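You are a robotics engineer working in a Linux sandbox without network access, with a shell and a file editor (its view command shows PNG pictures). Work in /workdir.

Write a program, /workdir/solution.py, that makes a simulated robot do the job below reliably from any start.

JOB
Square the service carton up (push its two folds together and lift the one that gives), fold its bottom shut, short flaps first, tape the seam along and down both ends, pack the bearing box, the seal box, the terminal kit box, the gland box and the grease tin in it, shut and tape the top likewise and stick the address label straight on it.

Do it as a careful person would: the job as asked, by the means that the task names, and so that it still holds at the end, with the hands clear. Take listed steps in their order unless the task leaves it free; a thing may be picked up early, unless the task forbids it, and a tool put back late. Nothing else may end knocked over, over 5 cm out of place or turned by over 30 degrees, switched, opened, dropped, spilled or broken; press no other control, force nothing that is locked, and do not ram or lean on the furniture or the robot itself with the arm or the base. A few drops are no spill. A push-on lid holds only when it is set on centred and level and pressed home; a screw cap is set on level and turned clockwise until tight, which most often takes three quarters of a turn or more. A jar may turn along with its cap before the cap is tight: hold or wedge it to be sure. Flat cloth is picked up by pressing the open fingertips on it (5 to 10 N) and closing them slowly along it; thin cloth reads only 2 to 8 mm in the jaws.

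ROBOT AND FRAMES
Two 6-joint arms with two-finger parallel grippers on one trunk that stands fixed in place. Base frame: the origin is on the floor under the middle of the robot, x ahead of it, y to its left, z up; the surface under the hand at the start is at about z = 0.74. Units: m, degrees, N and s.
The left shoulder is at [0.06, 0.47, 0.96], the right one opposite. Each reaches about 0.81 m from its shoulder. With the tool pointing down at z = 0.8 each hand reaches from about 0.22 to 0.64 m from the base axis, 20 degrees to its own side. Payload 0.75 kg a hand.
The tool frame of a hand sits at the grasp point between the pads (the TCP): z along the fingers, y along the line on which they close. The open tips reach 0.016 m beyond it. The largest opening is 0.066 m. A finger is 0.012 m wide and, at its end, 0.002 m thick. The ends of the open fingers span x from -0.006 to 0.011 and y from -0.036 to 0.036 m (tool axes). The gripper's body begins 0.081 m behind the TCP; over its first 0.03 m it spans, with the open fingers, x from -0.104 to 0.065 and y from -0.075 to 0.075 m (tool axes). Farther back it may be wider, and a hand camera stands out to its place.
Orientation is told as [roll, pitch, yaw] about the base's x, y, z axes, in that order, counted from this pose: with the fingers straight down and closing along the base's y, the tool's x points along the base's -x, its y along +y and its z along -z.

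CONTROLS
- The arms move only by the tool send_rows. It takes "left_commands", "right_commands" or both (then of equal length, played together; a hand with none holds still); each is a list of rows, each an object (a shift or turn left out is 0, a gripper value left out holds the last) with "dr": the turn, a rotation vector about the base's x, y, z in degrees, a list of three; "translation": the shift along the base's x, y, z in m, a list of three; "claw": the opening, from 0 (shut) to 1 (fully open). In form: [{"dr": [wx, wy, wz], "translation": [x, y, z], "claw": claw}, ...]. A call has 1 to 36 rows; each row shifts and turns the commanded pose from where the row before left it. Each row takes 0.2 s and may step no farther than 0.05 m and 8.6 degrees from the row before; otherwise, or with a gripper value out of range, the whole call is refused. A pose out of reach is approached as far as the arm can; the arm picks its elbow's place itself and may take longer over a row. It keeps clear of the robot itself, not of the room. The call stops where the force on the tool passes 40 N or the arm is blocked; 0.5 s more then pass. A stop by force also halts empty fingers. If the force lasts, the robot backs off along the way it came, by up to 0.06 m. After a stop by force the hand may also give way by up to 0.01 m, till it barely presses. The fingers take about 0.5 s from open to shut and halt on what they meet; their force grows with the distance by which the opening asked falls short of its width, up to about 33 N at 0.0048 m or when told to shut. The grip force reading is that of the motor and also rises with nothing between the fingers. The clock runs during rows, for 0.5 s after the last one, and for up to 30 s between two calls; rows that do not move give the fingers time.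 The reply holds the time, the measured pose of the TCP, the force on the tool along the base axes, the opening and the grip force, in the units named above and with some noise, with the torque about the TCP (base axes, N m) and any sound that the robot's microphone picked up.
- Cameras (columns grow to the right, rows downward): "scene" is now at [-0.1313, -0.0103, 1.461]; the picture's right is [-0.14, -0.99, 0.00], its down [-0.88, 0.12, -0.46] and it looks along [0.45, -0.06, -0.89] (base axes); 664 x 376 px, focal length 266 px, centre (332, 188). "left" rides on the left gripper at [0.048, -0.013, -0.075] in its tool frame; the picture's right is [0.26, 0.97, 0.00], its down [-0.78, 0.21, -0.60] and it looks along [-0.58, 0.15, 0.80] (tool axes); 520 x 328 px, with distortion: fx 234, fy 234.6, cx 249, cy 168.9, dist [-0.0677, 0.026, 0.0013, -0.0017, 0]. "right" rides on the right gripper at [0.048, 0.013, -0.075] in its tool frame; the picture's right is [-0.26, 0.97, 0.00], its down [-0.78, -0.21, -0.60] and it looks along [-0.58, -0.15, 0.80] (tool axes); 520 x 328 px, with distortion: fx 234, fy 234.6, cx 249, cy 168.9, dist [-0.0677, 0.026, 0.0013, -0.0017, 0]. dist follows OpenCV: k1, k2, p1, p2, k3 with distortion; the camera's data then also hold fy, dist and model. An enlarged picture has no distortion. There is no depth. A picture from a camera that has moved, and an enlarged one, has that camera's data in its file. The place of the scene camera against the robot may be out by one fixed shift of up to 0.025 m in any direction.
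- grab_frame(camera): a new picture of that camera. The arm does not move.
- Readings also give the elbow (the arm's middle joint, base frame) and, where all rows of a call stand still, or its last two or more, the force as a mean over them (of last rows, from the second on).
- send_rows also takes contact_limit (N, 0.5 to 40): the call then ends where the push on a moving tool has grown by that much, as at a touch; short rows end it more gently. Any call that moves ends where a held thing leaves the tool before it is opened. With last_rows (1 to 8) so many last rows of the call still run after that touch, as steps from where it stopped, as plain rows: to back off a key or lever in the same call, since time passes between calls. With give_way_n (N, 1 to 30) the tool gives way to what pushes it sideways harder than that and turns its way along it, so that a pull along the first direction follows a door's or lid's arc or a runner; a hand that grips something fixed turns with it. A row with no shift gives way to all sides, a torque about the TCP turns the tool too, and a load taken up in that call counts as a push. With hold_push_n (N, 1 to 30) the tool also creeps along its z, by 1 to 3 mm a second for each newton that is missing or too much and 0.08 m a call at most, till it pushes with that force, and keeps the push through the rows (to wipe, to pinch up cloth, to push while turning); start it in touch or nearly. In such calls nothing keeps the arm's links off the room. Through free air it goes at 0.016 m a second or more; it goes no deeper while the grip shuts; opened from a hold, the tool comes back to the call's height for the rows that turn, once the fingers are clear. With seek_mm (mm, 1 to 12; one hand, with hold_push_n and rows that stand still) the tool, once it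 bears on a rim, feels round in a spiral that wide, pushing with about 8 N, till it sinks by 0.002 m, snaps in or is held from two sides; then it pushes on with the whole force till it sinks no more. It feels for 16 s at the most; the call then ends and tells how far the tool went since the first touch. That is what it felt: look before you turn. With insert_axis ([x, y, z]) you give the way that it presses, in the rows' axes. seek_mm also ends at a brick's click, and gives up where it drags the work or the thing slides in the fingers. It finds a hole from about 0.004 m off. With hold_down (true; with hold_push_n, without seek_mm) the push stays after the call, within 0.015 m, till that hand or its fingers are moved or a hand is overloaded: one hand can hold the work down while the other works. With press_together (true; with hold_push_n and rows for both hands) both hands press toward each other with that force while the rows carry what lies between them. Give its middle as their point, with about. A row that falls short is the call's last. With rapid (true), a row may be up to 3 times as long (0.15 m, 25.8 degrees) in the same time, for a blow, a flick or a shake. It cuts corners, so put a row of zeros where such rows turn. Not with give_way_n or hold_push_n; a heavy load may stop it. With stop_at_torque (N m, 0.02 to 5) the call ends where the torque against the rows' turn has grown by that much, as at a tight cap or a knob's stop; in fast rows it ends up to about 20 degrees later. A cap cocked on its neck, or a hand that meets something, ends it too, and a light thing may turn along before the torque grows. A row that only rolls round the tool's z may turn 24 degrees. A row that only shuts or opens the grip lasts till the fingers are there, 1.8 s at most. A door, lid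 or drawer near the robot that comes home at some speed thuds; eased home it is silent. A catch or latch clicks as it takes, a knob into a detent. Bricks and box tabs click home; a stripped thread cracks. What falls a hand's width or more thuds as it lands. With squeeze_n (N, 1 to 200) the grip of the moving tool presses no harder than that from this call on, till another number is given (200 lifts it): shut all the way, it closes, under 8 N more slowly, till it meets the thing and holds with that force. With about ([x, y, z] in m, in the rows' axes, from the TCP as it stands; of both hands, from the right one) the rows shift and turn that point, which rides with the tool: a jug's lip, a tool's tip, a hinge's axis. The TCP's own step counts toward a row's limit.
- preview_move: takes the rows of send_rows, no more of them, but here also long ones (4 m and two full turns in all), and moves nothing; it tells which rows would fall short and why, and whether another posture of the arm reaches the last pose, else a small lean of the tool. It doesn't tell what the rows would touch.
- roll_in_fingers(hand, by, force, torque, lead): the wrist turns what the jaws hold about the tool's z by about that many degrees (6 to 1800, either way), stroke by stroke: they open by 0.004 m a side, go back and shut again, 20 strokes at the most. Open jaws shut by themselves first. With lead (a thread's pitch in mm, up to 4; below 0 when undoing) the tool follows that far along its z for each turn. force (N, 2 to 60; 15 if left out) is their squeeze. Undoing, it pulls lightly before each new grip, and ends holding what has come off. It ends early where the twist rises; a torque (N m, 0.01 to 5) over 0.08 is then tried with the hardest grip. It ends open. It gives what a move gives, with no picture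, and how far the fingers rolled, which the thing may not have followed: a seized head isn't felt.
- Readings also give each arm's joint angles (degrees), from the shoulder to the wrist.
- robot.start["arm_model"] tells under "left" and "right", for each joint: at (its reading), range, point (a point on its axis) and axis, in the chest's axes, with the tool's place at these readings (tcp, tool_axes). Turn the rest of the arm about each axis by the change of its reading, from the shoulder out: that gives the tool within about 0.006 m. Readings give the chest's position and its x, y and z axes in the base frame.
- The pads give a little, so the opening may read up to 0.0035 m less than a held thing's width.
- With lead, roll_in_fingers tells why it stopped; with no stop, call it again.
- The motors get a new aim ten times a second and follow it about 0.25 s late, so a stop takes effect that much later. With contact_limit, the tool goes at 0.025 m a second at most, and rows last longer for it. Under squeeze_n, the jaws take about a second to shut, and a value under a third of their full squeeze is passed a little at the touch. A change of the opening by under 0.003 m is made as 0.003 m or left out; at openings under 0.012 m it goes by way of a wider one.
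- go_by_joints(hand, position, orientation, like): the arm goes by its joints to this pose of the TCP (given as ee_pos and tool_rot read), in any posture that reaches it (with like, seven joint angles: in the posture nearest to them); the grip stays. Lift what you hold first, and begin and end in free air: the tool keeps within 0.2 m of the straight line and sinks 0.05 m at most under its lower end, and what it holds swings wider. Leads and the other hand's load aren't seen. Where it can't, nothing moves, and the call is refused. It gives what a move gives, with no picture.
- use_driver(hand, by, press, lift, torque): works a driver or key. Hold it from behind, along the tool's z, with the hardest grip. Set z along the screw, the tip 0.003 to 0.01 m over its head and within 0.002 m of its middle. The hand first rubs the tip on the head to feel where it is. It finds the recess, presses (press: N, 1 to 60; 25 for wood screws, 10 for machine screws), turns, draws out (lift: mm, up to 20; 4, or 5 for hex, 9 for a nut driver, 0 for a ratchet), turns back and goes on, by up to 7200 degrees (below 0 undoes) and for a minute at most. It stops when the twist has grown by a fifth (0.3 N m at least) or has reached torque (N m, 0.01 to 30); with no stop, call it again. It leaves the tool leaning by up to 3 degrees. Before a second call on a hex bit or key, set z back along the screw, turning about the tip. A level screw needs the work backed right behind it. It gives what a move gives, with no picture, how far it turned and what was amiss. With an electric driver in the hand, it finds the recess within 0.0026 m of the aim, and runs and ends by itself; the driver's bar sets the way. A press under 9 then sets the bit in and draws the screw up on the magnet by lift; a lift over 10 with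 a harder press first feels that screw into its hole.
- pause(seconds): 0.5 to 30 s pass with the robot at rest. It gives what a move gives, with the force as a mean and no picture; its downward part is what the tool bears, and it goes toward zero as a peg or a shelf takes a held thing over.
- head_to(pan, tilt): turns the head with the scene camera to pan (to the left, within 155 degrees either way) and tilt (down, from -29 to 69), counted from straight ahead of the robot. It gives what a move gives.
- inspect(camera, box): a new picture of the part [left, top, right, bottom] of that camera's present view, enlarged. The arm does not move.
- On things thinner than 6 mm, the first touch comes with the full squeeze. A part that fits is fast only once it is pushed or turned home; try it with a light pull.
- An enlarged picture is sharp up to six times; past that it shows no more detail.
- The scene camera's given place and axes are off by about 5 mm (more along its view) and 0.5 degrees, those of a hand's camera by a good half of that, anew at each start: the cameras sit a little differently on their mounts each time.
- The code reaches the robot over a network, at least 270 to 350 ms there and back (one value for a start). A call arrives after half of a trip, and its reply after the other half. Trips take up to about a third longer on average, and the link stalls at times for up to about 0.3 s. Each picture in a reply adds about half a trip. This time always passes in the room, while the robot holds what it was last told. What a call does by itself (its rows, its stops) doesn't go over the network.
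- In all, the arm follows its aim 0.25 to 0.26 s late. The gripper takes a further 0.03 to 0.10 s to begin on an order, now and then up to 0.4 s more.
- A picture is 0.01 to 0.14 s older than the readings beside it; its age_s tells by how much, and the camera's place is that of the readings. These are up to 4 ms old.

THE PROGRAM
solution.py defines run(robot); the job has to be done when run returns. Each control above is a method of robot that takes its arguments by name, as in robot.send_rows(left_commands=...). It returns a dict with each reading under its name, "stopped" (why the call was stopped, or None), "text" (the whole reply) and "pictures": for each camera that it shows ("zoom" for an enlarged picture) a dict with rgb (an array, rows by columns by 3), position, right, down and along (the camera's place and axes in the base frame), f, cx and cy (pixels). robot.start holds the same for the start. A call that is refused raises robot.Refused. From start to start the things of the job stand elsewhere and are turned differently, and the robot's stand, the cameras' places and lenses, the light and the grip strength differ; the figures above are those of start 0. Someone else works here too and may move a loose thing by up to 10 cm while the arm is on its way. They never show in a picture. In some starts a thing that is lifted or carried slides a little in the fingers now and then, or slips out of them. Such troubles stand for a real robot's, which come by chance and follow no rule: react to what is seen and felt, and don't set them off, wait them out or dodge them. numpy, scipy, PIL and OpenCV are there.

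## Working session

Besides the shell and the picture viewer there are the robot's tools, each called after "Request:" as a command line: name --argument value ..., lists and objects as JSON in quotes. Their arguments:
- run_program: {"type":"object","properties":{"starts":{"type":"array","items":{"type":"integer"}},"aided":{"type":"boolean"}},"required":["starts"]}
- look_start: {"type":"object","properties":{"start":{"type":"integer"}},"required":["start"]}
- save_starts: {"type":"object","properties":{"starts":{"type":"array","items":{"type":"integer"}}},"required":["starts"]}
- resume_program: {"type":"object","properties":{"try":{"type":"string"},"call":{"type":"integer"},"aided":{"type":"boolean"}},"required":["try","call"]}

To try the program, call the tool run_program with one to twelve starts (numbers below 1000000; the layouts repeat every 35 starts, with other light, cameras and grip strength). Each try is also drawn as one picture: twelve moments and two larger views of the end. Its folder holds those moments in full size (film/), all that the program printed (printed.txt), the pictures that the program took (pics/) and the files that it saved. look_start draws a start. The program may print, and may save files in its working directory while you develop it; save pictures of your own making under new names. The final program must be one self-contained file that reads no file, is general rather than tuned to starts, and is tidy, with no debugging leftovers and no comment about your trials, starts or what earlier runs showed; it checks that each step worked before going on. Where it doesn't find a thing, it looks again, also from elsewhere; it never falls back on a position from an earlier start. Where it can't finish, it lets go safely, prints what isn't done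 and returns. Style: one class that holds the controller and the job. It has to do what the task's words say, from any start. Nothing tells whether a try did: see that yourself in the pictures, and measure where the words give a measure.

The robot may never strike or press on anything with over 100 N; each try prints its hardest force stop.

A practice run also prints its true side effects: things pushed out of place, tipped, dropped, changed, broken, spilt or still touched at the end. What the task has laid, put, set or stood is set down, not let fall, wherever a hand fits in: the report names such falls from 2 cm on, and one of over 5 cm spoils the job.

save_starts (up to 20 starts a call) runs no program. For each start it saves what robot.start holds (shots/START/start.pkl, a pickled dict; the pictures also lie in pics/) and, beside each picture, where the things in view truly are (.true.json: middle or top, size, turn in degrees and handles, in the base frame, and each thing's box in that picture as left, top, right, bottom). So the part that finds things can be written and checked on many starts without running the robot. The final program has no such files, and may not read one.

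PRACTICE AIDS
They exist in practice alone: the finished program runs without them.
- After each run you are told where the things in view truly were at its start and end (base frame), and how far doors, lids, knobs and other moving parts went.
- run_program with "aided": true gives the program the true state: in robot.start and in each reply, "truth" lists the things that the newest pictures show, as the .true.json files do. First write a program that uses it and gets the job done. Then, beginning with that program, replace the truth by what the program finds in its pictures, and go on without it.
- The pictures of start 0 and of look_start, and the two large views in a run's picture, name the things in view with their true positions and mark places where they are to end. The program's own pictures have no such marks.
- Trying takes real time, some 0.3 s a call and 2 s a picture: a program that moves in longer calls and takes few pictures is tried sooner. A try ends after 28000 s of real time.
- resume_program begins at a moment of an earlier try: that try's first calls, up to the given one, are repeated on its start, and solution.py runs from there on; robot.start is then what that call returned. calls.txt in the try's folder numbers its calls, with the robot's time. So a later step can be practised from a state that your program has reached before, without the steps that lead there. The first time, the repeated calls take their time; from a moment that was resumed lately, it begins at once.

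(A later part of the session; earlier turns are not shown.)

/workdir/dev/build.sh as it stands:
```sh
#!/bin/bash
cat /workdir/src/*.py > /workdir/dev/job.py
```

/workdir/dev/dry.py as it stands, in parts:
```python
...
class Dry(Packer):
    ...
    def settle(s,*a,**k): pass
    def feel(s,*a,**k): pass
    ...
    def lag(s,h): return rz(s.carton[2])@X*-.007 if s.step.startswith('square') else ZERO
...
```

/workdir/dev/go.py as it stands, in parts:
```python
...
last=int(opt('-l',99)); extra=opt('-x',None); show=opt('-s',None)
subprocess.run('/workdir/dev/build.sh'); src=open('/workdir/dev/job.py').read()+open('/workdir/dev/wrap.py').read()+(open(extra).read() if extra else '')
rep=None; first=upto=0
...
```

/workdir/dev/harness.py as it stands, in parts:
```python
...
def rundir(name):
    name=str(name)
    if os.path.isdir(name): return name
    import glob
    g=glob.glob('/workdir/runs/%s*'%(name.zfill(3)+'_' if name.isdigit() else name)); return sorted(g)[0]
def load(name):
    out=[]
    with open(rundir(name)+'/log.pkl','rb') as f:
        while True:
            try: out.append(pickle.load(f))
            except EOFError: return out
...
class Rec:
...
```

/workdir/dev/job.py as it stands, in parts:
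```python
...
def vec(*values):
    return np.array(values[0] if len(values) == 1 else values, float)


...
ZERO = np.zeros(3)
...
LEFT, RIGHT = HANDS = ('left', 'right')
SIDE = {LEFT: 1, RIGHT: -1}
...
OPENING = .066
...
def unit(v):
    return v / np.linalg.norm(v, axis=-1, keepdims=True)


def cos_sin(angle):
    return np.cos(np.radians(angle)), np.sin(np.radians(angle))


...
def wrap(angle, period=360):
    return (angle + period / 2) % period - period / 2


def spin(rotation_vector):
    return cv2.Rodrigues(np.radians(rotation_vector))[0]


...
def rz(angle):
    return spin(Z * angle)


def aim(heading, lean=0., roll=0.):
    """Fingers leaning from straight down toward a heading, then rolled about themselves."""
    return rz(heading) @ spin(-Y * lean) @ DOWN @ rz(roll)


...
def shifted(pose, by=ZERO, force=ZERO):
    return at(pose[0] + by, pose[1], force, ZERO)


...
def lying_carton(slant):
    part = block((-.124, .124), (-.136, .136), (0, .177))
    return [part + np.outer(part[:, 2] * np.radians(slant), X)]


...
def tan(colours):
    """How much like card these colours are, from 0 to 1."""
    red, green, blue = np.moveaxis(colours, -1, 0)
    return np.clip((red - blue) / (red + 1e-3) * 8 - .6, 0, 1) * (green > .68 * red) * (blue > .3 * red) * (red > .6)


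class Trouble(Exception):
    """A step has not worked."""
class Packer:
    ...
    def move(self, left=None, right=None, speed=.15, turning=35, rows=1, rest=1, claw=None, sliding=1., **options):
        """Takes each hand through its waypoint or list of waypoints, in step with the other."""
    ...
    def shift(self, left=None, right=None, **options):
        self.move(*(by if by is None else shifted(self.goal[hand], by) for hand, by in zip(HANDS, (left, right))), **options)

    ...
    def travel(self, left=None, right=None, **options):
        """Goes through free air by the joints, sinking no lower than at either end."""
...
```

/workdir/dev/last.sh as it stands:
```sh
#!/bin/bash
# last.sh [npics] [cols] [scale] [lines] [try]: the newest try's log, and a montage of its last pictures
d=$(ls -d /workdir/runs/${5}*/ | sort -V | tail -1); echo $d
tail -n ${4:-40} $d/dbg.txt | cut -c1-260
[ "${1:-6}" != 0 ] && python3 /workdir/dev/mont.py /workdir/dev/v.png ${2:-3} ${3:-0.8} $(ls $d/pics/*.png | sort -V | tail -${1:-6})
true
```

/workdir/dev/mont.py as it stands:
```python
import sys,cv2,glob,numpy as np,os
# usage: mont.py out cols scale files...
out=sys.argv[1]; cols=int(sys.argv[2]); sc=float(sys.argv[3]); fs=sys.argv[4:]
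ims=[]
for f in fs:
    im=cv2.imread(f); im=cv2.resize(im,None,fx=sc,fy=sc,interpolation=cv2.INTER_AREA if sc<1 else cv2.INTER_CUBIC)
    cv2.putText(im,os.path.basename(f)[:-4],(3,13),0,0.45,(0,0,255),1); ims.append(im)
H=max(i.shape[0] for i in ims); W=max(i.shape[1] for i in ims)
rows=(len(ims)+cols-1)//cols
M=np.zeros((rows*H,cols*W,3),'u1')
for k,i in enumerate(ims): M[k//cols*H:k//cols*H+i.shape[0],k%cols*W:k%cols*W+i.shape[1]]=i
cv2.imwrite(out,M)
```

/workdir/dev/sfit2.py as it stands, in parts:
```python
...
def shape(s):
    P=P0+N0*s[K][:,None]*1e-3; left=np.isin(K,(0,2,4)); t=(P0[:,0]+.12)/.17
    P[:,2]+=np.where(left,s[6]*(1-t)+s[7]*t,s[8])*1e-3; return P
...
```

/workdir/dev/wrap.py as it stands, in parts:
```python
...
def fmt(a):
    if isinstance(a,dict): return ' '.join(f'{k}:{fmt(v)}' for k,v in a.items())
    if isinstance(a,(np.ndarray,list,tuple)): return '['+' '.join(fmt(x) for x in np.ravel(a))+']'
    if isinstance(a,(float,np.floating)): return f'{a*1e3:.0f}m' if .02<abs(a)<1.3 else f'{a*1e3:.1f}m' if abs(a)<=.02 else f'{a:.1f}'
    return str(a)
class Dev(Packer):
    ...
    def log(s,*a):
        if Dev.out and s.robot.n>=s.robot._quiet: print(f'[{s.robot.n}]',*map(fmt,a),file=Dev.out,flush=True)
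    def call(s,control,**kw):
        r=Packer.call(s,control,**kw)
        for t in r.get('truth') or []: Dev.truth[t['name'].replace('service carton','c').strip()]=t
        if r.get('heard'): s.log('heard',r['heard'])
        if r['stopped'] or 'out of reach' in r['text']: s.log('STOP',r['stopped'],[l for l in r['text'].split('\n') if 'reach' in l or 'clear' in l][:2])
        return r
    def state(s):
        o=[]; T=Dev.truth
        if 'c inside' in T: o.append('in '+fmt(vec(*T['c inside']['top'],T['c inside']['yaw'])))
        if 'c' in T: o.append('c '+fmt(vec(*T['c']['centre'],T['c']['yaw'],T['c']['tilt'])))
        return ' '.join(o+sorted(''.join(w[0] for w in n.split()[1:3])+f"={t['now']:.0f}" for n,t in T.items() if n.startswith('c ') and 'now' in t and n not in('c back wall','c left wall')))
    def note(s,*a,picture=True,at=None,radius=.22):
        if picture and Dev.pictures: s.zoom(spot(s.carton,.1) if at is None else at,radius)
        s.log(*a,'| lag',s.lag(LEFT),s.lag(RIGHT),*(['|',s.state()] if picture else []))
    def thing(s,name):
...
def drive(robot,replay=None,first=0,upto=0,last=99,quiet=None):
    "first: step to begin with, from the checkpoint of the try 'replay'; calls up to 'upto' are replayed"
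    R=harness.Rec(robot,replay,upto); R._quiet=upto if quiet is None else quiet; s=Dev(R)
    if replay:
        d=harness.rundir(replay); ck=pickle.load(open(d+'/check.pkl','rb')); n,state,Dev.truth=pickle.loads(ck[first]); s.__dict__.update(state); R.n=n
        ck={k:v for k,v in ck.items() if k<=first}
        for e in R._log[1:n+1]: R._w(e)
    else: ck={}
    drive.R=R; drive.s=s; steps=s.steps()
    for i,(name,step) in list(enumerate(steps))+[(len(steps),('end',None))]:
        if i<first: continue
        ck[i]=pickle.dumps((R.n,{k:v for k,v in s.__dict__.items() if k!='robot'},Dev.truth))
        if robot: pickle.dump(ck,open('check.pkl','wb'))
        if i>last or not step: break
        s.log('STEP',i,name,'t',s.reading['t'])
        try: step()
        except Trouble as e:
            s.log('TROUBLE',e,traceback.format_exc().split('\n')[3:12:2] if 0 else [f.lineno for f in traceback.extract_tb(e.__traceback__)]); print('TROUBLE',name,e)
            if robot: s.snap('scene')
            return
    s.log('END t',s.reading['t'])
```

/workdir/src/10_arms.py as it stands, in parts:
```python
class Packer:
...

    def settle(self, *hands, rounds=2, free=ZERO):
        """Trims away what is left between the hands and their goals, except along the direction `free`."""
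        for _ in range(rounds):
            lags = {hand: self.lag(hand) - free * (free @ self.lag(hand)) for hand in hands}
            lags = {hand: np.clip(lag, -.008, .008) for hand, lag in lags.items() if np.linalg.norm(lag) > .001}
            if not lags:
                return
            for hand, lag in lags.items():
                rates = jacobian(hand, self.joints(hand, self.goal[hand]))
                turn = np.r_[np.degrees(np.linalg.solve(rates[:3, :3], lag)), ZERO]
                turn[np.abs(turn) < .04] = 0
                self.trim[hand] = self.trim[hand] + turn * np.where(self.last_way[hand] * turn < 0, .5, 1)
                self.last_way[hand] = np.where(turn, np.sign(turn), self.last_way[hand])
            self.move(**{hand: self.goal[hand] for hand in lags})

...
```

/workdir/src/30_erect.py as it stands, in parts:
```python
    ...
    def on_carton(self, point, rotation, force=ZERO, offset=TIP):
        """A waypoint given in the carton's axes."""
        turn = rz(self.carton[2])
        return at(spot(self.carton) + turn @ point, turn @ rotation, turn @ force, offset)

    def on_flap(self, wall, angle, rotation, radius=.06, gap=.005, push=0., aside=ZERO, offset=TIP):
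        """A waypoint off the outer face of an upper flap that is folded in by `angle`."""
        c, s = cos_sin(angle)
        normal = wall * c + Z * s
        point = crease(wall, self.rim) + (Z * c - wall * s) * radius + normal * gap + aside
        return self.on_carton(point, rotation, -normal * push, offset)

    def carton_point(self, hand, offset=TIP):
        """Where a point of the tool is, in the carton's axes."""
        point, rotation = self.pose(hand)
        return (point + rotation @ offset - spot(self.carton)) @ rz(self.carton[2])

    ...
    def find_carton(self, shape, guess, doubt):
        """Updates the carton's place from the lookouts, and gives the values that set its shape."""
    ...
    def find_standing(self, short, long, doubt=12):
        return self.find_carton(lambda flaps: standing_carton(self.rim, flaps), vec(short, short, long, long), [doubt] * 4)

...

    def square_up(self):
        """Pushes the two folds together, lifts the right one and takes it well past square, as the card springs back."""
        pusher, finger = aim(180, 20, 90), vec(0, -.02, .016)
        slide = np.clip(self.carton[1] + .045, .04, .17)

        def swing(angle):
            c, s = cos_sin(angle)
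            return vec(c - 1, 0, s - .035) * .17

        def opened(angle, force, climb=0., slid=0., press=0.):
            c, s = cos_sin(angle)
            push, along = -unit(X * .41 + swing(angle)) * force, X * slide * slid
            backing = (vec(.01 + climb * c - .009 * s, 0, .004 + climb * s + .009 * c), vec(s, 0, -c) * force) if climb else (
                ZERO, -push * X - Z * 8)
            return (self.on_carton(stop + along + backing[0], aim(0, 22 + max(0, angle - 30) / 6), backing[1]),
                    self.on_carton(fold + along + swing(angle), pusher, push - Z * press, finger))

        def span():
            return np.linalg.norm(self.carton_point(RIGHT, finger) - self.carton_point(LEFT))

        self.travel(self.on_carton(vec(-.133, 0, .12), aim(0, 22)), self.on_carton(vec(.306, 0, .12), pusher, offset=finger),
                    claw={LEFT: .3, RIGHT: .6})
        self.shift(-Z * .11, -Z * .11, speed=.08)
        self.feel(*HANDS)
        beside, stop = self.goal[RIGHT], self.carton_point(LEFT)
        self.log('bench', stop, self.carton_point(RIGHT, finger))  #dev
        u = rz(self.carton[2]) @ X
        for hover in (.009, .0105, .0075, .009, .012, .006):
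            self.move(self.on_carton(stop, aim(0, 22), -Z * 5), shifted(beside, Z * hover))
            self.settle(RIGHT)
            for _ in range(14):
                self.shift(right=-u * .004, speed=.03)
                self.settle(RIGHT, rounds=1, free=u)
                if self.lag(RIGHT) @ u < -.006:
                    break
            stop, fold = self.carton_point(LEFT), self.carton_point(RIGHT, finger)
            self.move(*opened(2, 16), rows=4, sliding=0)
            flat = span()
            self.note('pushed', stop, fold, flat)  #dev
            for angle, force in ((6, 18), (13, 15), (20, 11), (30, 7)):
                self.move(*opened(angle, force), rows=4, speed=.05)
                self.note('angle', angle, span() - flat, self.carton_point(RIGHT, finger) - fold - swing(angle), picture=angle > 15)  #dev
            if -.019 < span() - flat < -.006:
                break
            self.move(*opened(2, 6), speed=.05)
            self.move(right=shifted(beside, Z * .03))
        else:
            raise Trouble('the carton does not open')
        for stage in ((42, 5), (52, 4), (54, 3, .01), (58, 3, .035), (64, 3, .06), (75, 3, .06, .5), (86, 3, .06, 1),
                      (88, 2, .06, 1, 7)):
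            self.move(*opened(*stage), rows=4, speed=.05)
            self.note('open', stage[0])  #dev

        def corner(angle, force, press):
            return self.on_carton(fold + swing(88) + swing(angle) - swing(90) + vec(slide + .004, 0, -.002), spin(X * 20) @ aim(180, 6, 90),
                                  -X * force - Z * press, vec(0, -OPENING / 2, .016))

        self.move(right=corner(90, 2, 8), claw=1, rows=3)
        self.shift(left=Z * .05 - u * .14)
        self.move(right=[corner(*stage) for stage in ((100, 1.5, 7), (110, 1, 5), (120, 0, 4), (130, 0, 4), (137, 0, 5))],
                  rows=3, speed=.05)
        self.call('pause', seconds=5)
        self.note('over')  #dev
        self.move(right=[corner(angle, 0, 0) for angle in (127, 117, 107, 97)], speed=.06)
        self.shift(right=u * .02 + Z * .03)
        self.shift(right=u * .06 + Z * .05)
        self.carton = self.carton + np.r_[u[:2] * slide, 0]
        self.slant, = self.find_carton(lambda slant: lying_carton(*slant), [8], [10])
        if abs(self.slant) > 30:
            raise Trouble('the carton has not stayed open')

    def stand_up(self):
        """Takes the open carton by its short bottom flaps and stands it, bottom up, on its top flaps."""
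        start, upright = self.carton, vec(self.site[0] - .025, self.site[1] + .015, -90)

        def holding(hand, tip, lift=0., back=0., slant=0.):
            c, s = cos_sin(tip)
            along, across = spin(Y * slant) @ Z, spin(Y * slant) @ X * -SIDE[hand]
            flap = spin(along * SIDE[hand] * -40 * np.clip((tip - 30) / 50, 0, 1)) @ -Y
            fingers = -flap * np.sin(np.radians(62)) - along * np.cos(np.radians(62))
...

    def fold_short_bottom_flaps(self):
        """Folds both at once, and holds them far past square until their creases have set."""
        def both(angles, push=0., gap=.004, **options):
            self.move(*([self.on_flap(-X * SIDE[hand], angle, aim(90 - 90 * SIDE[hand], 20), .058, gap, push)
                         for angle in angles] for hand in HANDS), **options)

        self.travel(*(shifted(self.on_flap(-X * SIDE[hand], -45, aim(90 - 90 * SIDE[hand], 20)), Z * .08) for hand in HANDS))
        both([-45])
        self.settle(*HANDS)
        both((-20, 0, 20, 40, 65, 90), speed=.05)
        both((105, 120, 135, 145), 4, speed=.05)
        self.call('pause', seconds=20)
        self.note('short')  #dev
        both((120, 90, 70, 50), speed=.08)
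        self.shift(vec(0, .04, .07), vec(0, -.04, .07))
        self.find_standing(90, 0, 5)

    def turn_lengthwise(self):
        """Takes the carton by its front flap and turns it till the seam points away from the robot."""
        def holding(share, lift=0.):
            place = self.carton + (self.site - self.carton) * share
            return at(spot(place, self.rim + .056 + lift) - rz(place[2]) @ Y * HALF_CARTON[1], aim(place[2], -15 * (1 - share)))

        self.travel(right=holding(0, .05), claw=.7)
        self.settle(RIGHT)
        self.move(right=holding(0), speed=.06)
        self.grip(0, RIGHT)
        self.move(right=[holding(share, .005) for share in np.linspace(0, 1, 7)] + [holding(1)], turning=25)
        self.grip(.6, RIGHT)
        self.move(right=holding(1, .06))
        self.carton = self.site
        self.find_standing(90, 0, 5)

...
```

Request:
run_program --starts '[21]' --aided true

```text
start 21: the program ran to its end; ended at 225 s after 114 calls; force stops 0; side effects: none; picture: runs/060_start21/film.png
truly, at the start (base frame, m): service carton middle [0.44, 0.035, 0.742], turned -90.0 degrees; bearing box middle [0.418, 0.226, 0.757], turned -71.0 degrees; service carton inside top [0.395, 0.035, 0.828], turned -90.0 degrees; seal box middle [0.474, 0.336, 0.752], turned 170.0 degrees; terminal kit box middle [0.316, 0.41, 0.758], turned 76.0 degrees; gland box middle [0.322, 0.205, 0.756], turned 61.0 degrees; grease tin middle [0.32, -0.32, 0.758], turned -90.0 degrees; address label middle [0.59, 0.28, 0.815], turned -90.0 degrees; service carton front bottom flap middle [0.346, 0.035, 0.742], turned to 0.0 degrees (shut 90.0, open 0.0); service carton left bottom flap middle [0.35, 0.07, 0.749], turned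 to 0.0 degrees (shut 90.0, open 0.0); service carton back bottom flap middle [0.346, -0.135, 0.752], turned to 0.0 degrees (shut 90.0, open 0.0); service carton left wall middle [0.44, 0.07, 0.749], turned to 2.0 degrees (shut 90.0, open 0.0); service carton back wall middle [0.44, -0.135, 0.752], turned to 178.0 degrees (shut 90.0, open 0.0); label feeder middle [0.616, 0.28, 0.777], turned -90.0 degrees; service carton left top flap middle [0.53, 0.07, 0.749], turned to 0.0 degrees (shut 90.0, open 0.0); service carton front top flap middle [0.534, 0.035, 0.742], turned to 0.0 degrees (shut 90.0, open 0.0)
truly, at the end (base frame, m): service carton middle [0.443, 0.026, 0.742], turned -92.0 degrees; bearing box middle [0.417, 0.228, 0.757], turned -72.0 degrees; service carton inside top [0.398, 0.028, 0.828], turned -92.0 degrees; seal box middle [0.474, 0.336, 0.752], turned 170.0 degrees; terminal kit box middle [0.316, 0.41, 0.758], turned 76.0 degrees; gland box middle [0.322, 0.205, 0.756], turned 61.0 degrees; grease tin middle [0.32, -0.32, 0.758], turned -90.0 degrees; address label middle [0.59, 0.28, 0.815], turned -90.0 degrees; service carton back bottom flap middle [0.344, -0.112, 0.839], turned to 0.1 degrees (shut 90.0, open 0.0); service carton back wall middle [0.438, -0.116, 0.839], turned to 146.5 degrees (shut 90.0, open 0.0); service carton right bottom flap middle [0.346, -0.162, 0.789], turned to -0.0 degrees (shut 90.0, open 0.0); service carton right wall middle [0.436, -0.166, 0.789], turned to 33.5 degrees (shut 90.0, open 0.0); service carton left bottom flap middle [0.355, 0.079, 0.792], turned to 0.0 degrees (shut 90.0, open 0.0); service carton back top flap middle [0.531, -0.119, 0.839], turned to 0.1 degrees (shut 90.0, open 0.0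); service carton left wall middle [0.445, 0.076, 0.792], turned to 33.5 degrees (shut 90.0, open 0.0); service carton right top flap middle [0.525, -0.169, 0.789], turned to -0.0 degrees (shut 90.0, open 0.0)
truly, parts that move: service carton front bottom flap turns from 90 (shut) to 0 (open) degrees: 0 at the start, 0 to 0.2 on the way, 0.2 at the end; service carton left bottom flap turns from 90 (shut) to 0 (open) degrees: 0 at the start, 0 to 0 on the way, 0 at the end; service carton back bottom flap turns from 90 (shut) to 0 (open) degrees: 0 at the start, 0 to 0.1 on the way, 0.1 at the end; service carton left wall turns from 90 (shut) to 0 (open) degrees: 2 at the start, 2 to 96.2 on the way, 33.5 at the end; service carton back wall turns from 90 (shut) to 0 (open) degrees: 178 at the start, 83.8 to 178 on the way, 146.5 at the end; service carton left top flap turns from 90 (shut) to 0 (open) degrees: 0 at the start, 0 to 0 on the way, 0 at the end; service carton front top flap turns from 90 (shut) to 0 (open) degrees: 0 at the start, 0 to 0 on the way, 0 at the end; service carton back top flap turns from 90 (shut) to 0 (open) degrees: 0 at the start, 0 to 0.1 on the way, 0.1 at the end
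TROUBLE square the carton up the carton is not seen as it should be
```

```bash
cd /workdir; dev/last.sh 6 3 0.8 70
```

```text
/workdir/runs/060_start21/
[0] STEP 0 find the carton t 0.0m
[4] flat [456m 52m -90.0] 907m
[45] calibrated [437m 35m -89.5] [760m 880m 860m 760m 860m 840m 820m 900m 860m 750m 920m 850m 810m 890m 790m 850m 860m 880m 980m] left:[-932m -272m -307m 2.2 3.0 -1.5 -1.2m 1.6m 2.9m -216m -82m 7.9m 3.3m 1.1m 1.5m -134m 378m 0.1m] right:[1059m -189m 140m -2.2 
[45] STEP 1 square the carton up t 120.0
[51] bench [-132m 1.6m 6.2m] [305m -2.4m 4.1m]
[74] pushed [-133m 1.1m 5.8m] [279m 0.5m 12.3m] 410m | lag [-0.5m 0.2m 0.1m] [-0.1m -1.6m -0.6m] | in [398m 45m 829m -90.0] c [442m 45m 742m -90.0 0.0m] bb=0 bt=0 fb=0 ft=0 lb=0 lt=0 rb=-0
[75] angle 6 -1.0m [-1.9m -0.2m 1.8m] | lag [-0.7m 0.5m 0.0m] [0.2m -1.6m -1.9m]
[76] angle 13 -2.2m [-1.0m -0.5m 0.6m] | lag [-0.7m 0.5m -0.1m] [0.3m -0.7m -0.8m]
[78] angle 20 -5.4m [-1.2m -0.5m 2.4m] | lag [-0.6m 0.4m -0.1m] [0.4m -0.9m -2.6m] | in [397m 45m 829m -91.0] c [442m 45m 742m -91.0 0.0m] bb=0 bt=0 fb=0 ft=0 lb=0 lt=0 rb=-0
[80] angle 30 -11.6m [0.2m -1.3m 0.3m] | lag [-0.4m 0.2m -0.1m] [1.2m 0.3m -0.3m] | in [397m 44m 829m -91.0] c [442m 44m 742m -91.0 0.0m] bb=0 bt=0 fb=0 ft=0 lb=0 lt=0 rb=-0
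[82] open 42 | lag [0.4m 0.8m -0.4m] [2.0m -0.3m -2.4m] | in [396m 43m 829m -91.0] c [441m 43m 743m -91.0 0.0m] bb=0 bt=0 fb=0 ft=0 lb=0 lt=0 rb=-0
[84] open 52 | lag [0.7m 2.0m -1.1m] [1.6m 0.2m -2.5m] | in [396m 41m 830m -91.0] c [441m 42m 743m -91.0 1000m] bb=0 bt=0 fb=0 ft=0 lb=0 lt=0 rb=-0 rw=54
[86] open 54 | lag [0.9m -6.5m 8.7m] [0.7m 0.6m -2.0m] | in [396m 38m 833m -90.0] c [441m 42m 747m -90.0 2.0] bb=0 bt=0 fb=0 ft=0 lb=0 lt=0 rb=-0 rw=57
[88] open 58 | lag [-2.6m -11.1m 8.0m] [-1.3m 2.4m -4.1m] | in [399m 24m 844m -91.0] c [444m 35m 758m -91.0 8.0] bb=0 bt=0 fb=0 ft=0 lb=0 lt=0 rb=-0 rw=68
[90] open 64 | lag [-3.6m -11.9m 7.9m] [-1.7m 2.3m -4.7m] | in [399m 11.0m 854m -91.0] c [444m 31m 770m -91.0 14.0] bb=0 bt=0 fb=0 ft=0 lb=0 lt=0 rb=-0 rw=81
[92] open 75 | lag [-2.0m -4.7m 2.4m] [1.6m 1.7m -1.5m] | in [397m -26m 857m -91.0] c [442m -4.0m 774m -91.0 16.0] bb=0 bt=0 fb=0 ft=0 lb=0 lt=0 rb=-0 rw=92
[94] open 86 | lag [-11.4m -11.4m -0.1m] [-4.4m 9.2m 2.0m] | in [404m -48m 858m -92.0] c [450m -26m 775m -92.0 16.0] bb=0 bt=0 fb=0 ft=0 lb=0 lt=0 rb=-0 rw=94
[96] open 88 | lag [-9.1m -10.4m 2.2m] [-4.9m 13.6m 2.1m] | in [404m -48m 857m -91.0] c [449m -26m 774m -91.0 16.0] bb=0 bt=0 fb=0 ft=0 lb=0 lt=0 rb=-0 rw=94
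[101] over | lag [1.1m -3.6m 1.3m] [4.8m 2.2m 11.6m] | in [398m 28m 828m -92.0] c [443m 26m 742m -92.0 0.0m] bb=0 bt=0 fb=0 ft=0 lb=0 lt=0 rb=-0 rw=37
[108] carton [440m -51m -90.2 11.4] [152m 194m 266m] | in [398m 28m 828m -92.0] c [443m 26m 742m -92.0 0.0m] bb=0 bt=0 fb=0 ft=0 lb=0 lt=0 rb=-0 rt=-0 rw=34
[112] carton [343m -28m -53.5 18.9] [26m 27m 244m] | in [398m 28m 828m -92.0] c [443m 26m 742m -92.0 0.0m] bb=0 bt=0 fb=0 ft=0 lb=0 lt=0 rb=-0 rt=-0 rw=34
[113] TROUBLE the carton is not seen as it should be [868 687 587]
```

```bash
cd /workdir
python3 - <<'E'
s=open('/workdir/src/30_erect.py').read()
a=s.index("    def square_up(self):"); b=s.index("    def stand_up(self):")
s=s[:a]+'''    def square_up(self):
        """Pushes the two folds together, lifts the right one and takes it well past square, as the card springs back."""
        u = rz(self.carton[2]) @ X
        pusher, finger = aim(180, 20, 90), vec(0, -.02, .016)
        end = np.clip(self.carton[1] + .045, .04, .17)      # how far the carton is slid to the right in the end
        room = max(end, .11)                                # and meanwhile, for the left hand to lean away from it

        def swing(angle):
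            c, s = cos_sin(angle)
            return vec(c - 1, 0, s - .035) * .17

        def backing(point, lean=8, force=ZERO):
            return self.on_carton(point, spin(X * 12) @ aim(0, lean), force)

        def opened(angle, force, slid=0., lean=8, height=0., press=0., gap=0.):
            push, up_wall = -unit(X * .41 + swing(angle)) * force, vec(1 / np.tan(np.radians(angle)), 0, 1) * height
            return (backing(stop + X * (slid - gap) + up_wall, lean, -push * X * (gap == 0) - Z * 8 * (height == 0)),
                    self.on_carton(fold + X * slid + swing(angle), pusher, push - Z * press, finger))

        def corner(angle, force=0., press=0.):
            return self.on_carton(fold + swing(angle) + vec(end + .004, 0, -.002), spin(X * 20) @ aim(180, 6, 90),
                                  -X * force - Z * press, vec(0, -OPENING / 2, .016))

        def span():
            return np.linalg.norm(self.carton_point(RIGHT, finger) - self.carton_point(LEFT))

        self.travel(backing(vec(-.132, 0, .12)), self.on_carton(vec(.304, 0, .12), pusher, offset=finger),
                    claw={LEFT: 0, RIGHT: .6})
        self.shift(-Z * .09, -Z * .09, speed=.1)
        self.settle(*HANDS)
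        self.shift(-Z * .02, -Z * .02, speed=.05)
        self.feel(*HANDS)
        beside, stop = self.goal[RIGHT], self.carton_point(LEFT)
        self.log('bench', stop, self.carton_point(RIGHT, finger))  #dev
        for hover in (.009, .0105, .0075, .009, .012, .006):
            self.move(backing(stop, force=-Z * 5), shifted(beside, Z * hover))
            self.settle(RIGHT)
            for _ in range(14):
                self.shift(right=-u * .004, speed=.03)
                self.settle(RIGHT, rounds=1, free=u)
                if self.lag(RIGHT) @ u < -.006:
                    break
            stop, fold = self.carton_point(LEFT), self.carton_point(RIGHT, finger)
            self.move(*opened(2, 16), rows=4, sliding=0)
            flat = span()
            self.note('pushed', stop, fold, flat)  #dev
            for angle, force in ((6, 18), (13, 15), (20, 11), (30, 7)):
                self.move(*opened(angle, force), rows=4, speed=.05)
                self.note('angle', angle, span() - flat, self.carton_point(RIGHT, finger) - fold - swing(angle), picture=angle > 25)  #dev
            if -.017 < span() - flat < -.006:
                break
            self.move(*opened(2, 6), speed=.05)
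            self.move(right=shifted(beside, Z * .03))
        else:
            raise Trouble('the carton does not open')
        for stage in ((42, 5), (48, 4, 0, 10, .003), (54, 4, .035, 22, .004), (64, 3, .07, 36, .007), (77, 3, .1, 47, .009),
                      (86, 3, room, 52, .01), (88, 2.5, room, 52, .01, 12), (88, 2.5, room, 52, .015, 12, .012),
                      (88, 2.5, room, 38, .07, 12, .012), (88, 2.5, room, 38, .07, 12), (88, 2.5, room, 38, .07),
                      (88, 2.5, end, 38, .07), (102, 2.5, end, 38, .07), (102, 1, end, 38, .07, 7)):
            self.move(*opened(*stage), rows=4, speed=.05)
            self.note('open', stage[0])  #dev
        self.move(right=corner(103, 1, 8), claw=1, rows=3)
        self.shift(left=Z * .06 - u * .14)
        self.move(right=[corner(110, 1, 5), corner(120, 0, 4), corner(130, 0, 4), corner(137, 0, 5)], rows=3, speed=.05)
        self.call('pause', seconds=5)
        self.note('over')  #dev
        self.move(right=[corner(angle) for angle in (127, 117, 107, 97)], speed=.06)
        self.shift(right=u * .02 + Z * .03)
        self.shift(right=u * .06 + Z * .05)
        self.carton = self.carton + np.r_[u[:2] * end, 0]
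        self.slant, = self.find_carton(lambda slant: lying_carton(*slant), [8], [10])
        if abs(self.slant) > 30:
            raise Trouble('the carton has not stayed open')

'''+s[b:]
open('/workdir/src/30_erect.py','w').write(s)
s=open('/workdir/dev/wrap.py').read()
s=s.replace("""f'{a*1e3:.0f}m' if .02<abs(a)<1.3 else f'{a*1e3:.1f}m' if abs(a)<=.02 else f'{a:.1f}'""","""f'{a*1e3:.0f}m' if 0<abs(a)<1.3 and a!=1 else f'{a:.1f}'.replace('.0','')""")
s=s.replace("""        if 'c inside' in T: o.append('in '+fmt(vec(*T['c inside']['top'],T['c inside']['yaw'])))
        if 'c' in T: o.append('c '+fmt(vec(*T['c']['centre'],T['c']['yaw'],T['c']['tilt'])))
""","""        if 'c' in T:
            c=T['c']; up=c['tilt']>45 and 'c inside' in T
            o.append(fmt(vec(*(T['c inside']['top'] if up else c['centre']),(T['c inside'] if up else c)['yaw'],c['tilt'])))
""").replace("if n.startswith('c ') and 'now' in t and n not in('c back wall','c left wall')","if n.startswith('c ') and 'now' in t and n not in('c back wall','c left wall') and abs(t['now'])>1")
s=s.replace("'| lag',s.lag(LEFT),s.lag(RIGHT),","'| lag',*[' '.join('%.0f'%x for x in s.lag(h)*1e3)+';' for h in HANDS],")
open('/workdir/dev/wrap.py','w').write(s)
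E
python3 dev/dry.py | head -8; python3 dev/go.py 060 1
```

```text
find the carton                 left   stretch 0.565 (8) margin 14 q6 (7) x 0.64 (15)
find the carton                 right  stretch 0.564 (9) margin 14 q-5 (22) x 0.64 (9)
square the carton up            left   stretch 0.550 (16) margin -4 q-6 (18) x 0.57 (12)
square the carton up            right  stretch 0.569 (22) margin 23 q-2 (22) x 0.60 (18)
stand it bottom up              left   stretch 0.571 (16) margin 20 q5 (14) x 0.63 (16)
stand it bottom up              right  stretch 0.548 (16) margin 5 q6 (3) x 0.63 (16)
fold the short bottom flaps     left   stretch 0.547 (16) margin 36 q-2 (14) x 0.49 (16)
fold the short bottom flaps     right  stretch 0.510 (16) margin 40 q5 (1) x 0.49 (16)
(45, 'send_rows', 'send_rows')
resume 060_start21 45
```

```bash
cd /workdir; sed -i 's|spin(X \* 12) @ aim(0, lean), force)|spin(X * max(0, 16 - lean / 2)) @ aim(0, lean), force)|' src/30_erect.py; python3 dev/dry.py | sed -n 3,4p; python3 dev/go.py 060 1
```

```text
square the carton up            left   stretch 0.576 (16) margin 8 q2 (14) x 0.58 (22)
square the carton up            right  stretch 0.569 (22) margin 23 q-2 (22) x 0.60 (18)
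(45, 'send_rows', 'send_rows')
resume 060_start21 45
```

Request:
resume_program --try "060_start21" --call 45 --aided true

```text
start 21: the program ran to its end; ended at 288 s after 103 calls; force stops 1, the hardest at 40 N; side effects: sp carton left bottom is still touched; sp carton right bottom is still touched; picture: runs/061_start21/film.png
truly, at the start (base frame, m): service carton middle [0.44, 0.035, 0.742], turned -90.0 degrees; bearing box middle [0.418, 0.226, 0.757], turned -71.0 degrees; service carton inside top [0.395, 0.035, 0.828], turned -90.0 degrees; seal box middle [0.474, 0.336, 0.752], turned 170.0 degrees; terminal kit box middle [0.316, 0.41, 0.758], turned 76.0 degrees; gland box middle [0.322, 0.205, 0.756], turned 61.0 degrees; grease tin middle [0.32, -0.32, 0.758], turned -90.0 degrees; address label middle [0.59, 0.28, 0.815], turned -90.0 degrees; service carton front bottom flap middle [0.346, 0.035, 0.742], turned to 0.0 degrees (shut 90.0, open 0.0); service carton left bottom flap middle [0.35, 0.07, 0.749], turned to 0.0 degrees (shut 90.0, open 0.0); service carton back bottom flap middle [0.346, -0.135, 0.752], turned to 0.0 degrees (shut 90.0, open 0.0); service carton left wall middle [0.44, 0.07, 0.749], turned to 2.0 degrees (shut 90.0, open 0.0); service carton back wall middle [0.44, -0.135, 0.752], turned to 178.0 degrees (shut 90.0, open 0.0); label feeder middle [0.616, 0.28, 0.777], turned -90.0 degrees; service carton left top flap middle [0.53, 0.07, 0.749], turned to 0.0 degrees (shut 90.0, open 0.0); service carton front top flap middle [0.534, 0.035, 0.742], turned to 0.0 degrees (shut 90.0, open 0.0)
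truly, at the end (base frame, m): service carton middle [0.298, -0.039, 0.876], turned -91.0 degrees; bearing box middle [0.418, 0.226, 0.757], turned -71.0 degrees; service carton inside top [0.385, -0.04, 0.921], turned -91.0 degrees; seal box middle [0.474, 0.336, 0.752], turned 170.0 degrees; terminal kit box middle [0.316, 0.41, 0.758], turned 76.0 degrees; gland box middle [0.321, 0.208, 0.756], turned 62.0 degrees; grease tin middle [0.32, -0.32, 0.758], turned -90.0 degrees; address label middle [0.59, 0.28, 0.815], turned -90.0 degrees; service carton right bottom flap middle [0.384, -0.138, 0.888], turned to 143.6 degrees (shut 90.0, open 0.0); service carton left bottom flap middle [0.385, 0.037, 0.92], turned to 94.5 degrees (shut 90.0, open 0.0); service carton right wall middle [0.383, -0.164, 0.876], turned to 88.8 degrees (shut 90.0, open 0.0); service carton left wall middle [0.387, 0.08, 0.876], turned to 88.9 degrees (shut 90.0, open 0.0); service carton back bottom flap middle [0.471, -0.045, 0.97], turned to 1.2 degrees (shut 90.0, open 0.0); service carton right top flap middle [0.383, -0.164, 0.786], turned to -0.0 degrees (shut 90.0, open 0.0); service carton back wall middle [0.472, -0.045, 0.876], turned to 91.2 degrees (shut 90.0, open 0.0); service carton front bottom flap middle [0.297, -0.039, 0.97], turned to -1.5 degrees (shut 90.0, open 0.0)
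truly, parts that move: service carton front bottom flap turns from 90 (shut) to 0 (open) degrees: 0 at the start, -1.6 to 0.1 on the way, -1.5 at the end; service carton left bottom flap turns from 90 (shut) to 0 (open) degrees: 0 at the start, -40.1 to 94.9 on the way, 94.5 at the end; service carton back bottom flap turns from 90 (shut) to 0 (open) degrees: 0 at the start, -0.1 to 1.2 on the way, 1.2 at the end; service carton left wall turns from 90 (shut) to 0 (open) degrees: 2 at the start, 2 to 135 on the way, 88.9 at the end; service carton back wall turns from 90 (shut) to 0 (open) degrees: 178 at the start, 45 to 178 on the way, 91.2 at the end; service carton left top flap turns from 90 (shut) to 0 (open) degrees: 0 at the start, 0 to 0 on the way, 0 at the end; service carton front top flap turns from 90 (shut) to 0 (open) degrees: 0 at the start, 0 to 0 on the way, 0 at the end; service carton back top flap turns from 90 (shut) to 0 (open) degrees: 0 at the start, 0 to 0 on the way, 0 at the end
TROUBLE fold the short bottom flaps a move was cut short (stopped in row 9 (left hand): the force on the tool passed its limit at 40 N (the readings are from after the stop); the commanded pose is now the measured one)
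```

```bash
cd /workdir; dev/last.sh 6 3 0.8 70
```

```text
/workdir/runs/061_start21/
[45] STEP 1 square the carton up t 120
[54] bench [-134m 0m 4m] [304m -2m 4m]
[74] pushed [-138m 0m 4m] [275m 0m 13m] 411m | lag -5 1 -0; -0 -1 -1; | [441m 49m 742m -90 0]
[75] angle 6 -0m [-1m 0m 0m] | lag -6 1 -0; -1 -1 -1;
[76] angle 13 -2m [-1m 2m 3m] | lag -5 0 0; -2 -1 -3;
[77] angle 20 -4m [-0m 0m 2m] | lag -4 0 0; -0 -0 -2;
[79] angle 30 -11m [-1m -2m 1m] | lag -2 -2 -0; 2 -1 -1; | [439m 50m 742m -90 0]
[81] open 42 | lag -2 -2 -0; 1 -0 -0; | [439m 50m 742m -90 0]
[83] open 48 | lag -1 -4 3; 1 1 1; | [439m 49m 742m -90 0]
[85] open 54 | lag -2 -4 -2; 2 -2 -1; | [440m 15m 745m -90 2] rw=56
[87] open 64 | lag 0 -2 -0; 2 -0 -0; | [439m -22m 746m -90 2] rw=67
[89] open 77 | lag 0 -1 -1; 3 -1 -1; | [438m -51m 747m -90 3] rw=80
[91] open 86 | lag 2 2 -2; 3 -3 -1; | [437m -62m 749m -90 3] rw=90
[93] open 88 | lag 2 2 -2; 3 0 0; | [437m -62m 749m -90 3] rw=92
[95] open 88 | lag 0 -2 0; 3 0 -0; | [437m -61m 742m -90 0] rw=88
[97] open 88 | lag 3 -0 1; 3 -0 -0; | [437m -61m 742m -90 0] rw=88
[99] open 88 | lag -2 -2 -1; 3 -0 -0; | [437m -61m 742m -90 0] rw=88
[101] open 88 | lag -3 -2 -0; 3 -1 -1; | [437m -61m 742m -90 0] rw=88
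[103] open 88 | lag 1 3 -0; 4 -3 -1; | [436m -42m 742m -90 0] rw=93
[105] open 102 | lag 1 1 0; 3 -1 0; | [436m -39m 742m -90 0] rw=105
[107] open 102 | lag 2 1 0; 3 -1 1; | [436m -38m 742m -90 0] rw=105
[112] over | lag 3 -2 -1; -3 3 -10; | [443m -33m 742m -89 0] rw=135
[119] carton [438m -36m -88.8 -1.3] [319m 675m 760m] | [439m -38m 742m -89 0] rw=93
[119] STEP 2 stand it bottom up t 229.8
[128] gripped 2m 2m | lag -1 0 -0; -0 1 0; | [439m -38m 742m -89 0] rw=92
[131] stood 2m 3m | lag 3 1 -1; 3 -4 1; | [366m -33m 940m -90 91] lb=-39 rb=-39 rw=90
[141] carton [379m -41m -91.9 -18.8 -19.7 2.3 -3.4] [500m 513m 664m] | [380m -37m 921m -91 90] lb=-19 rb=-20 rw=87
[141] STEP 3 fold the short bottom flaps t 271.2
[147] STOP stopped in row 9 (left hand): the force on the tool passed its limit at 40 N (the readings are from after the stop); the commanded pose is now the measured one []
[147] TROUBLE a move was cut short (stopped in row 9 (left hand): the force on the tool passed its limit at 40 N (the readings are from after the stop); the commanded pose is now the measured one) [872 743 736 377 395]
```

```bash
cd /workdir; d=runs/061_start21; ls $d $d/film | tr '\n' ' '; python3 - <<'E'
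import cv2,numpy as np,glob
d='/workdir/runs/061_start21/'
a=[cv2.imread(f) for f in sorted(glob.glob(d+'fit_*'))]
e=[cv2.imread(f) for f in sorted(glob.glob(d+'film/*'))[-2:]]
W=a[0].shape[1]; e=np.hstack([cv2.resize(x,(W//2,int(x.shape[0]*W/2/x.shape[1]))) for x in e]); e=cv2.resize(e,(W,e.shape[0]))
cv2.imwrite('/workdir/dev/v.png',np.vstack(a+[e]))
E
```

```text
runs/061_start21: calls.txt check.pkl dbg.txt film film.png fit_0119_carton.png fit_0141_carton.png log.pkl pics printed.txt solution.py  runs/061_start21/film: 00_0s.png 01_17s.png 02_46s.png 03_71s.png 04_96s.png 05_120s.png 06_134s.png 07_159s.png 08_189s.png 09_225s.png 10_265s.png 11_288s.png 
```

View /workdir/dev/v.png

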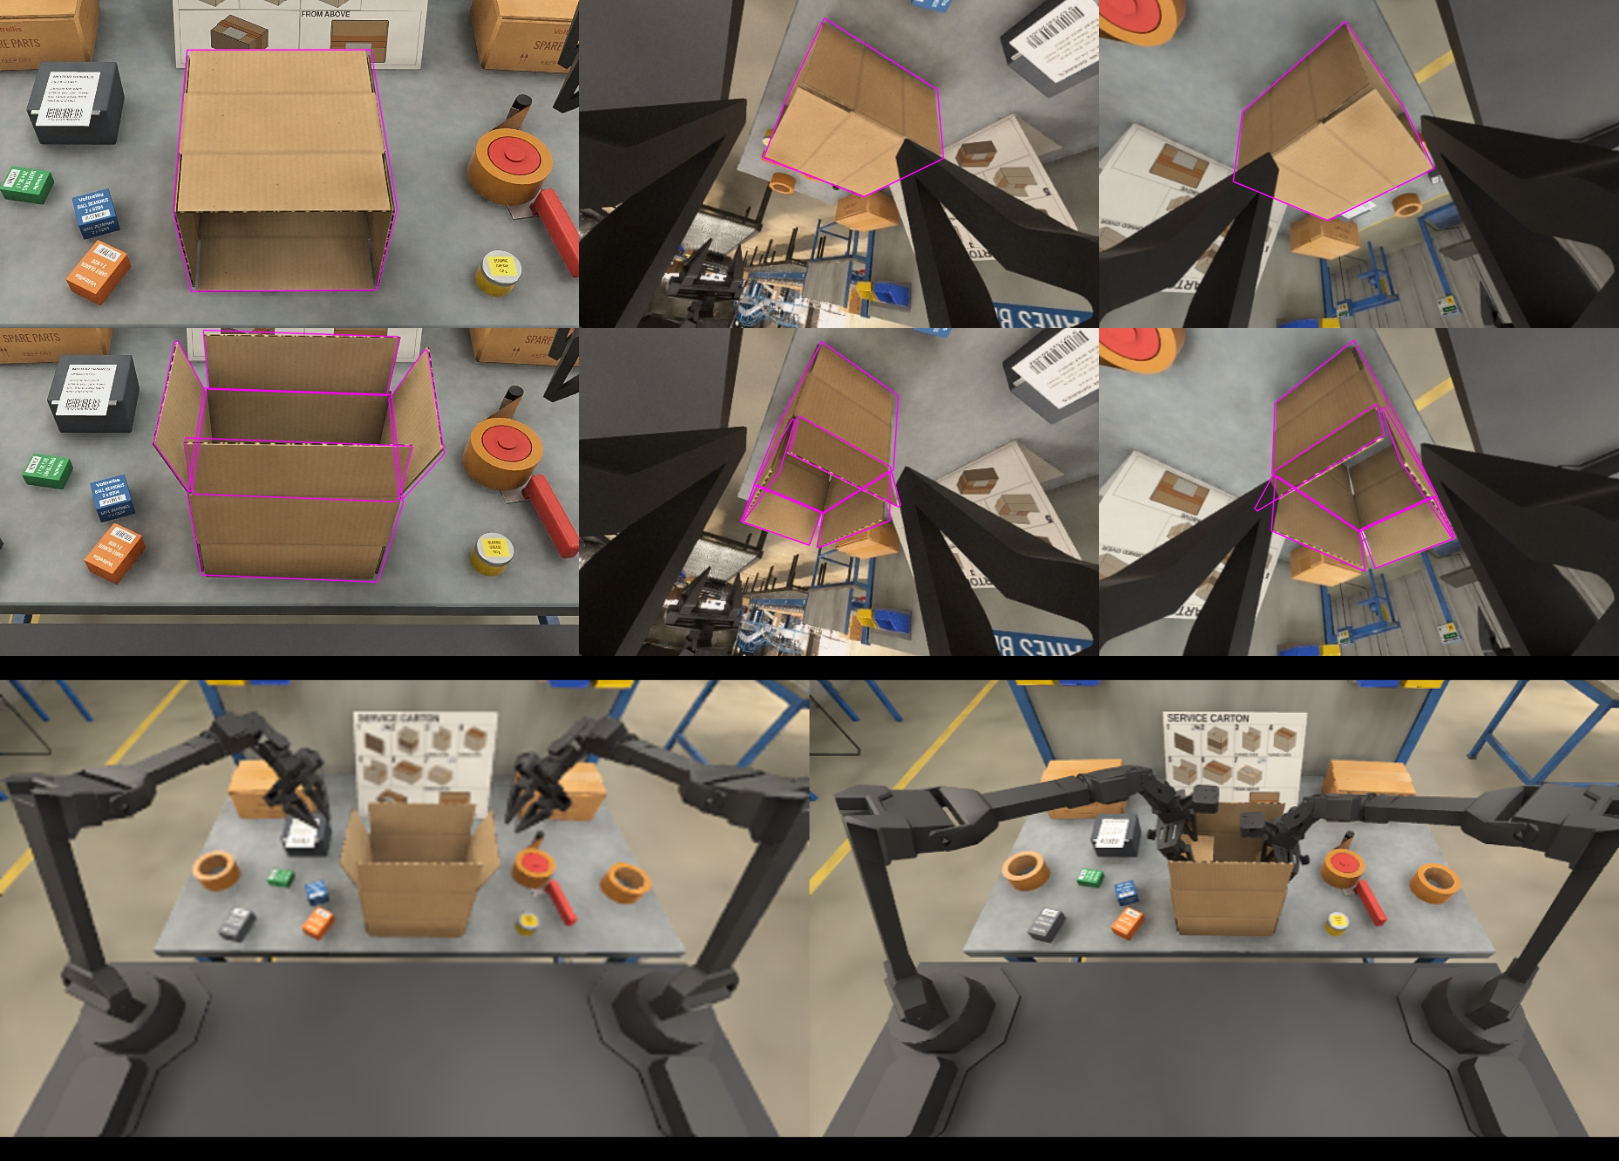

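```bash
cd /workdir; cat > dev/post.py <<'E'
"helpers for looking at a try afterwards"
import sys; sys.path.insert(0,'/workdir/dev')
exec(open('/workdir/dev/job.py').read()+open('/workdir/dev/wrap.py').read())
def state(run,step=None):
    R=harness.Rec(None,run,10**9); R._quiet=10**9; s=Dev(R); ck=pickle.load(open(harness.rundir(run)+'/check.pkl','rb'))
    n,st,Dev.truth=pickle.loads(ck[max(ck) if step is None else step]); s.__dict__.update(st); R.n=n; return s,R._log
def upto(s,L,n):
    for _,_,r in L[:n+1]:
        if isinstance(r,dict):
            s.reading.update(r)
            for t in r.get('truth') or []: Dev.truth[t['name'].replace('service carton','c').strip()]=t
E
python3 - <<'E'
exec(open('/workdir/dev/post.py').read())
s,L=state('061')
for n in (145,146,147):
    upto(s,L,n)
    for h in HANDS: print(n,h,s.carton_point(h),'rail',[s.carton_point(h,vec(0,y,-.072)) for y in(-.075,.075)],s.reading[h+'_ft_force'],s.reading[h+'_moment'])
E
python3 - <<'E'
import cv2
a=cv2.imread('/workdir/runs/061_start21/film.png'); print(a.shape); h=a.shape[0]; cv2.imwrite('/workdir/dev/v.png',a[int(h*.55):])
E
```

```text
145 left [-0.167  0.003  0.221] rail [array([-0.196, -0.072,  0.304]), array([-0.198,  0.078,  0.303])] [-0.1, 0.0, -3.5] [0.17, 0.04, -0.04]
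145 right [ 0.166 -0.001  0.22 ] rail [array([0.196, 0.075, 0.303]), array([ 0.196, -0.075,  0.304])] [0.4, -0.7, 3.8] [-0.18, 0.2, 0.1]
146 left [-0.075  0.016  0.194] rail [array([-0.103, -0.061,  0.276]), array([-0.108,  0.089,  0.277])] [2.3, 3.7, 13.5] [0.28, -0.13, 0.13]
146 right [0.07  0.008 0.193] rail [array([0.101, 0.082, 0.276]), array([ 0.1  , -0.068,  0.275])] [0.5, -6.1, 13.5] [-0.29, 0.62, 0.34]
147 left [-0.074  0.019  0.191] rail [array([-0.112, -0.063,  0.264]), array([-0.109,  0.086,  0.279])] [-4.3, 3.2, 0.1] [-0.12, -0.1, 0.01]
147 right [ 0.078 -0.004  0.142] rail [array([0.108, 0.071, 0.225]), array([ 0.109, -0.079,  0.225])] [-4.2, -3.6, -0.6] [0.23, -0.1, -0.11]
(1000, 1280, 3)
```

View /workdir/dev/v.png

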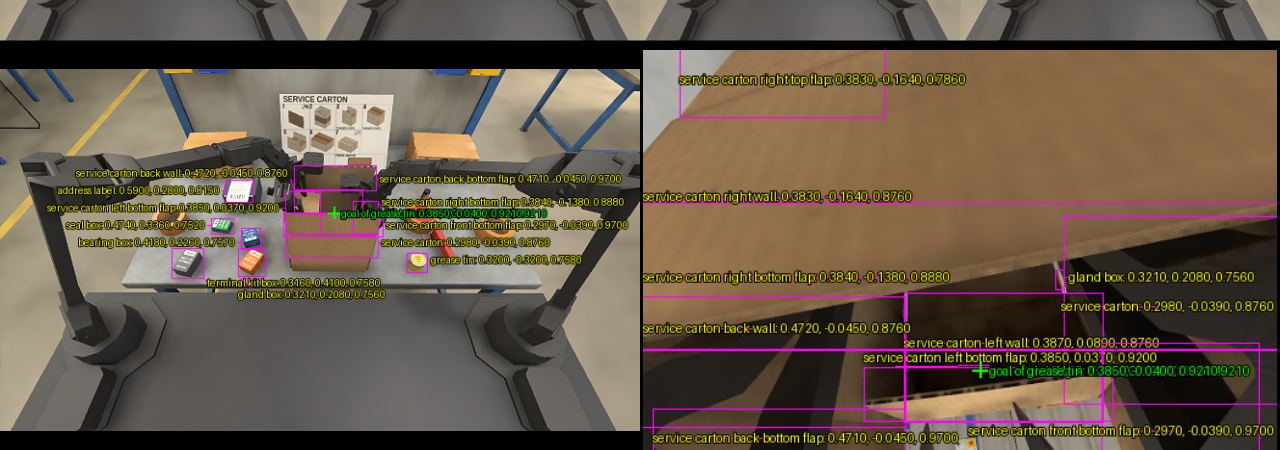

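```bash
cd /workdir; python3 - <<'E'
s=open('/workdir/src/10_arms.py').read()
s=s.replace('''    def settle(self, *hands, rounds=2, free=ZERO):
        """Trims away what is left between the hands and their goals, except along the direction `free`."""
        for _ in range(rounds):
            lags = {hand: self.lag(hand) - free * (free @ self.lag(hand)) for hand in hands}
''','''    def settle(self, *hands, rounds=2, along=(X, Y, Z)):
        """Trims away what is left between the hands and their goals, along some of the carton's axes."""
        axes = vec(along) @ rz(self.carton[2]).T
        for _ in range(rounds):
            lags = {hand: axes @ self.lag(hand) @ axes for hand in hands}
''')
open('/workdir/src/10_arms.py','w').write(s)
s=open('/workdir/src/30_erect.py').read()
s=s.replace("self.settle(RIGHT, rounds=1, free=u)","self.settle(RIGHT, rounds=1, along=(Y, Z))")
a=s.index("    def fold_short_bottom_flaps(self):"); b=s.index("    def turn_lengthwise(self):")
s=s[:a]+'''    def fold_short_flaps(self, deepest):
        """Folds both at once, and holds them far past square until their creases have set."""
        def flaps(angle, push=0., gap=.005):
            lean = np.interp(angle, (90, 145), (28, 18))
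            return [self.on_flap(-X * SIDE[hand], angle, aim(90 - 90 * SIDE[hand], lean), .054, gap, push) for hand in HANDS]

        self.travel(*(shifted(waypoint, Z * .08) for waypoint in flaps(-45)), claw=1)
        self.move(*flaps(-45))
        self.settle(*HANDS)
        self.move(*flaps(-20), speed=.05)
        for angle in (0, 20, 40, 60, 75, 90, 105, 120, (120 + deepest) / 2, deepest):
            self.move(*flaps(angle, np.interp(angle, (0, 40), (2, 5))), speed=.05, rows=2)
            self.note('short', angle, picture=False)  #dev
            self.settle(*HANDS, along=[Y])      # the grippers only just pass between the long flaps
        self.call('pause', seconds=20)
        self.note('short')  #dev
        for angle in (120, 90, 70, 50):
            self.move(*flaps(angle, 2 * (angle > 90)), speed=.08)
        self.shift(vec(0, .04, .07), vec(0, -.04, .07))

    def fold_short_bottom_flaps(self):
        self.fold_short_flaps(146)
        self.find_standing(90, 0, 5)

'''+s[b:]
open('/workdir/src/30_erect.py','w').write(s)
E
python3 dev/go.py 061 3
```

```text
(141, 'send_rows', 'send_rows')
resume 061_start21 141
```

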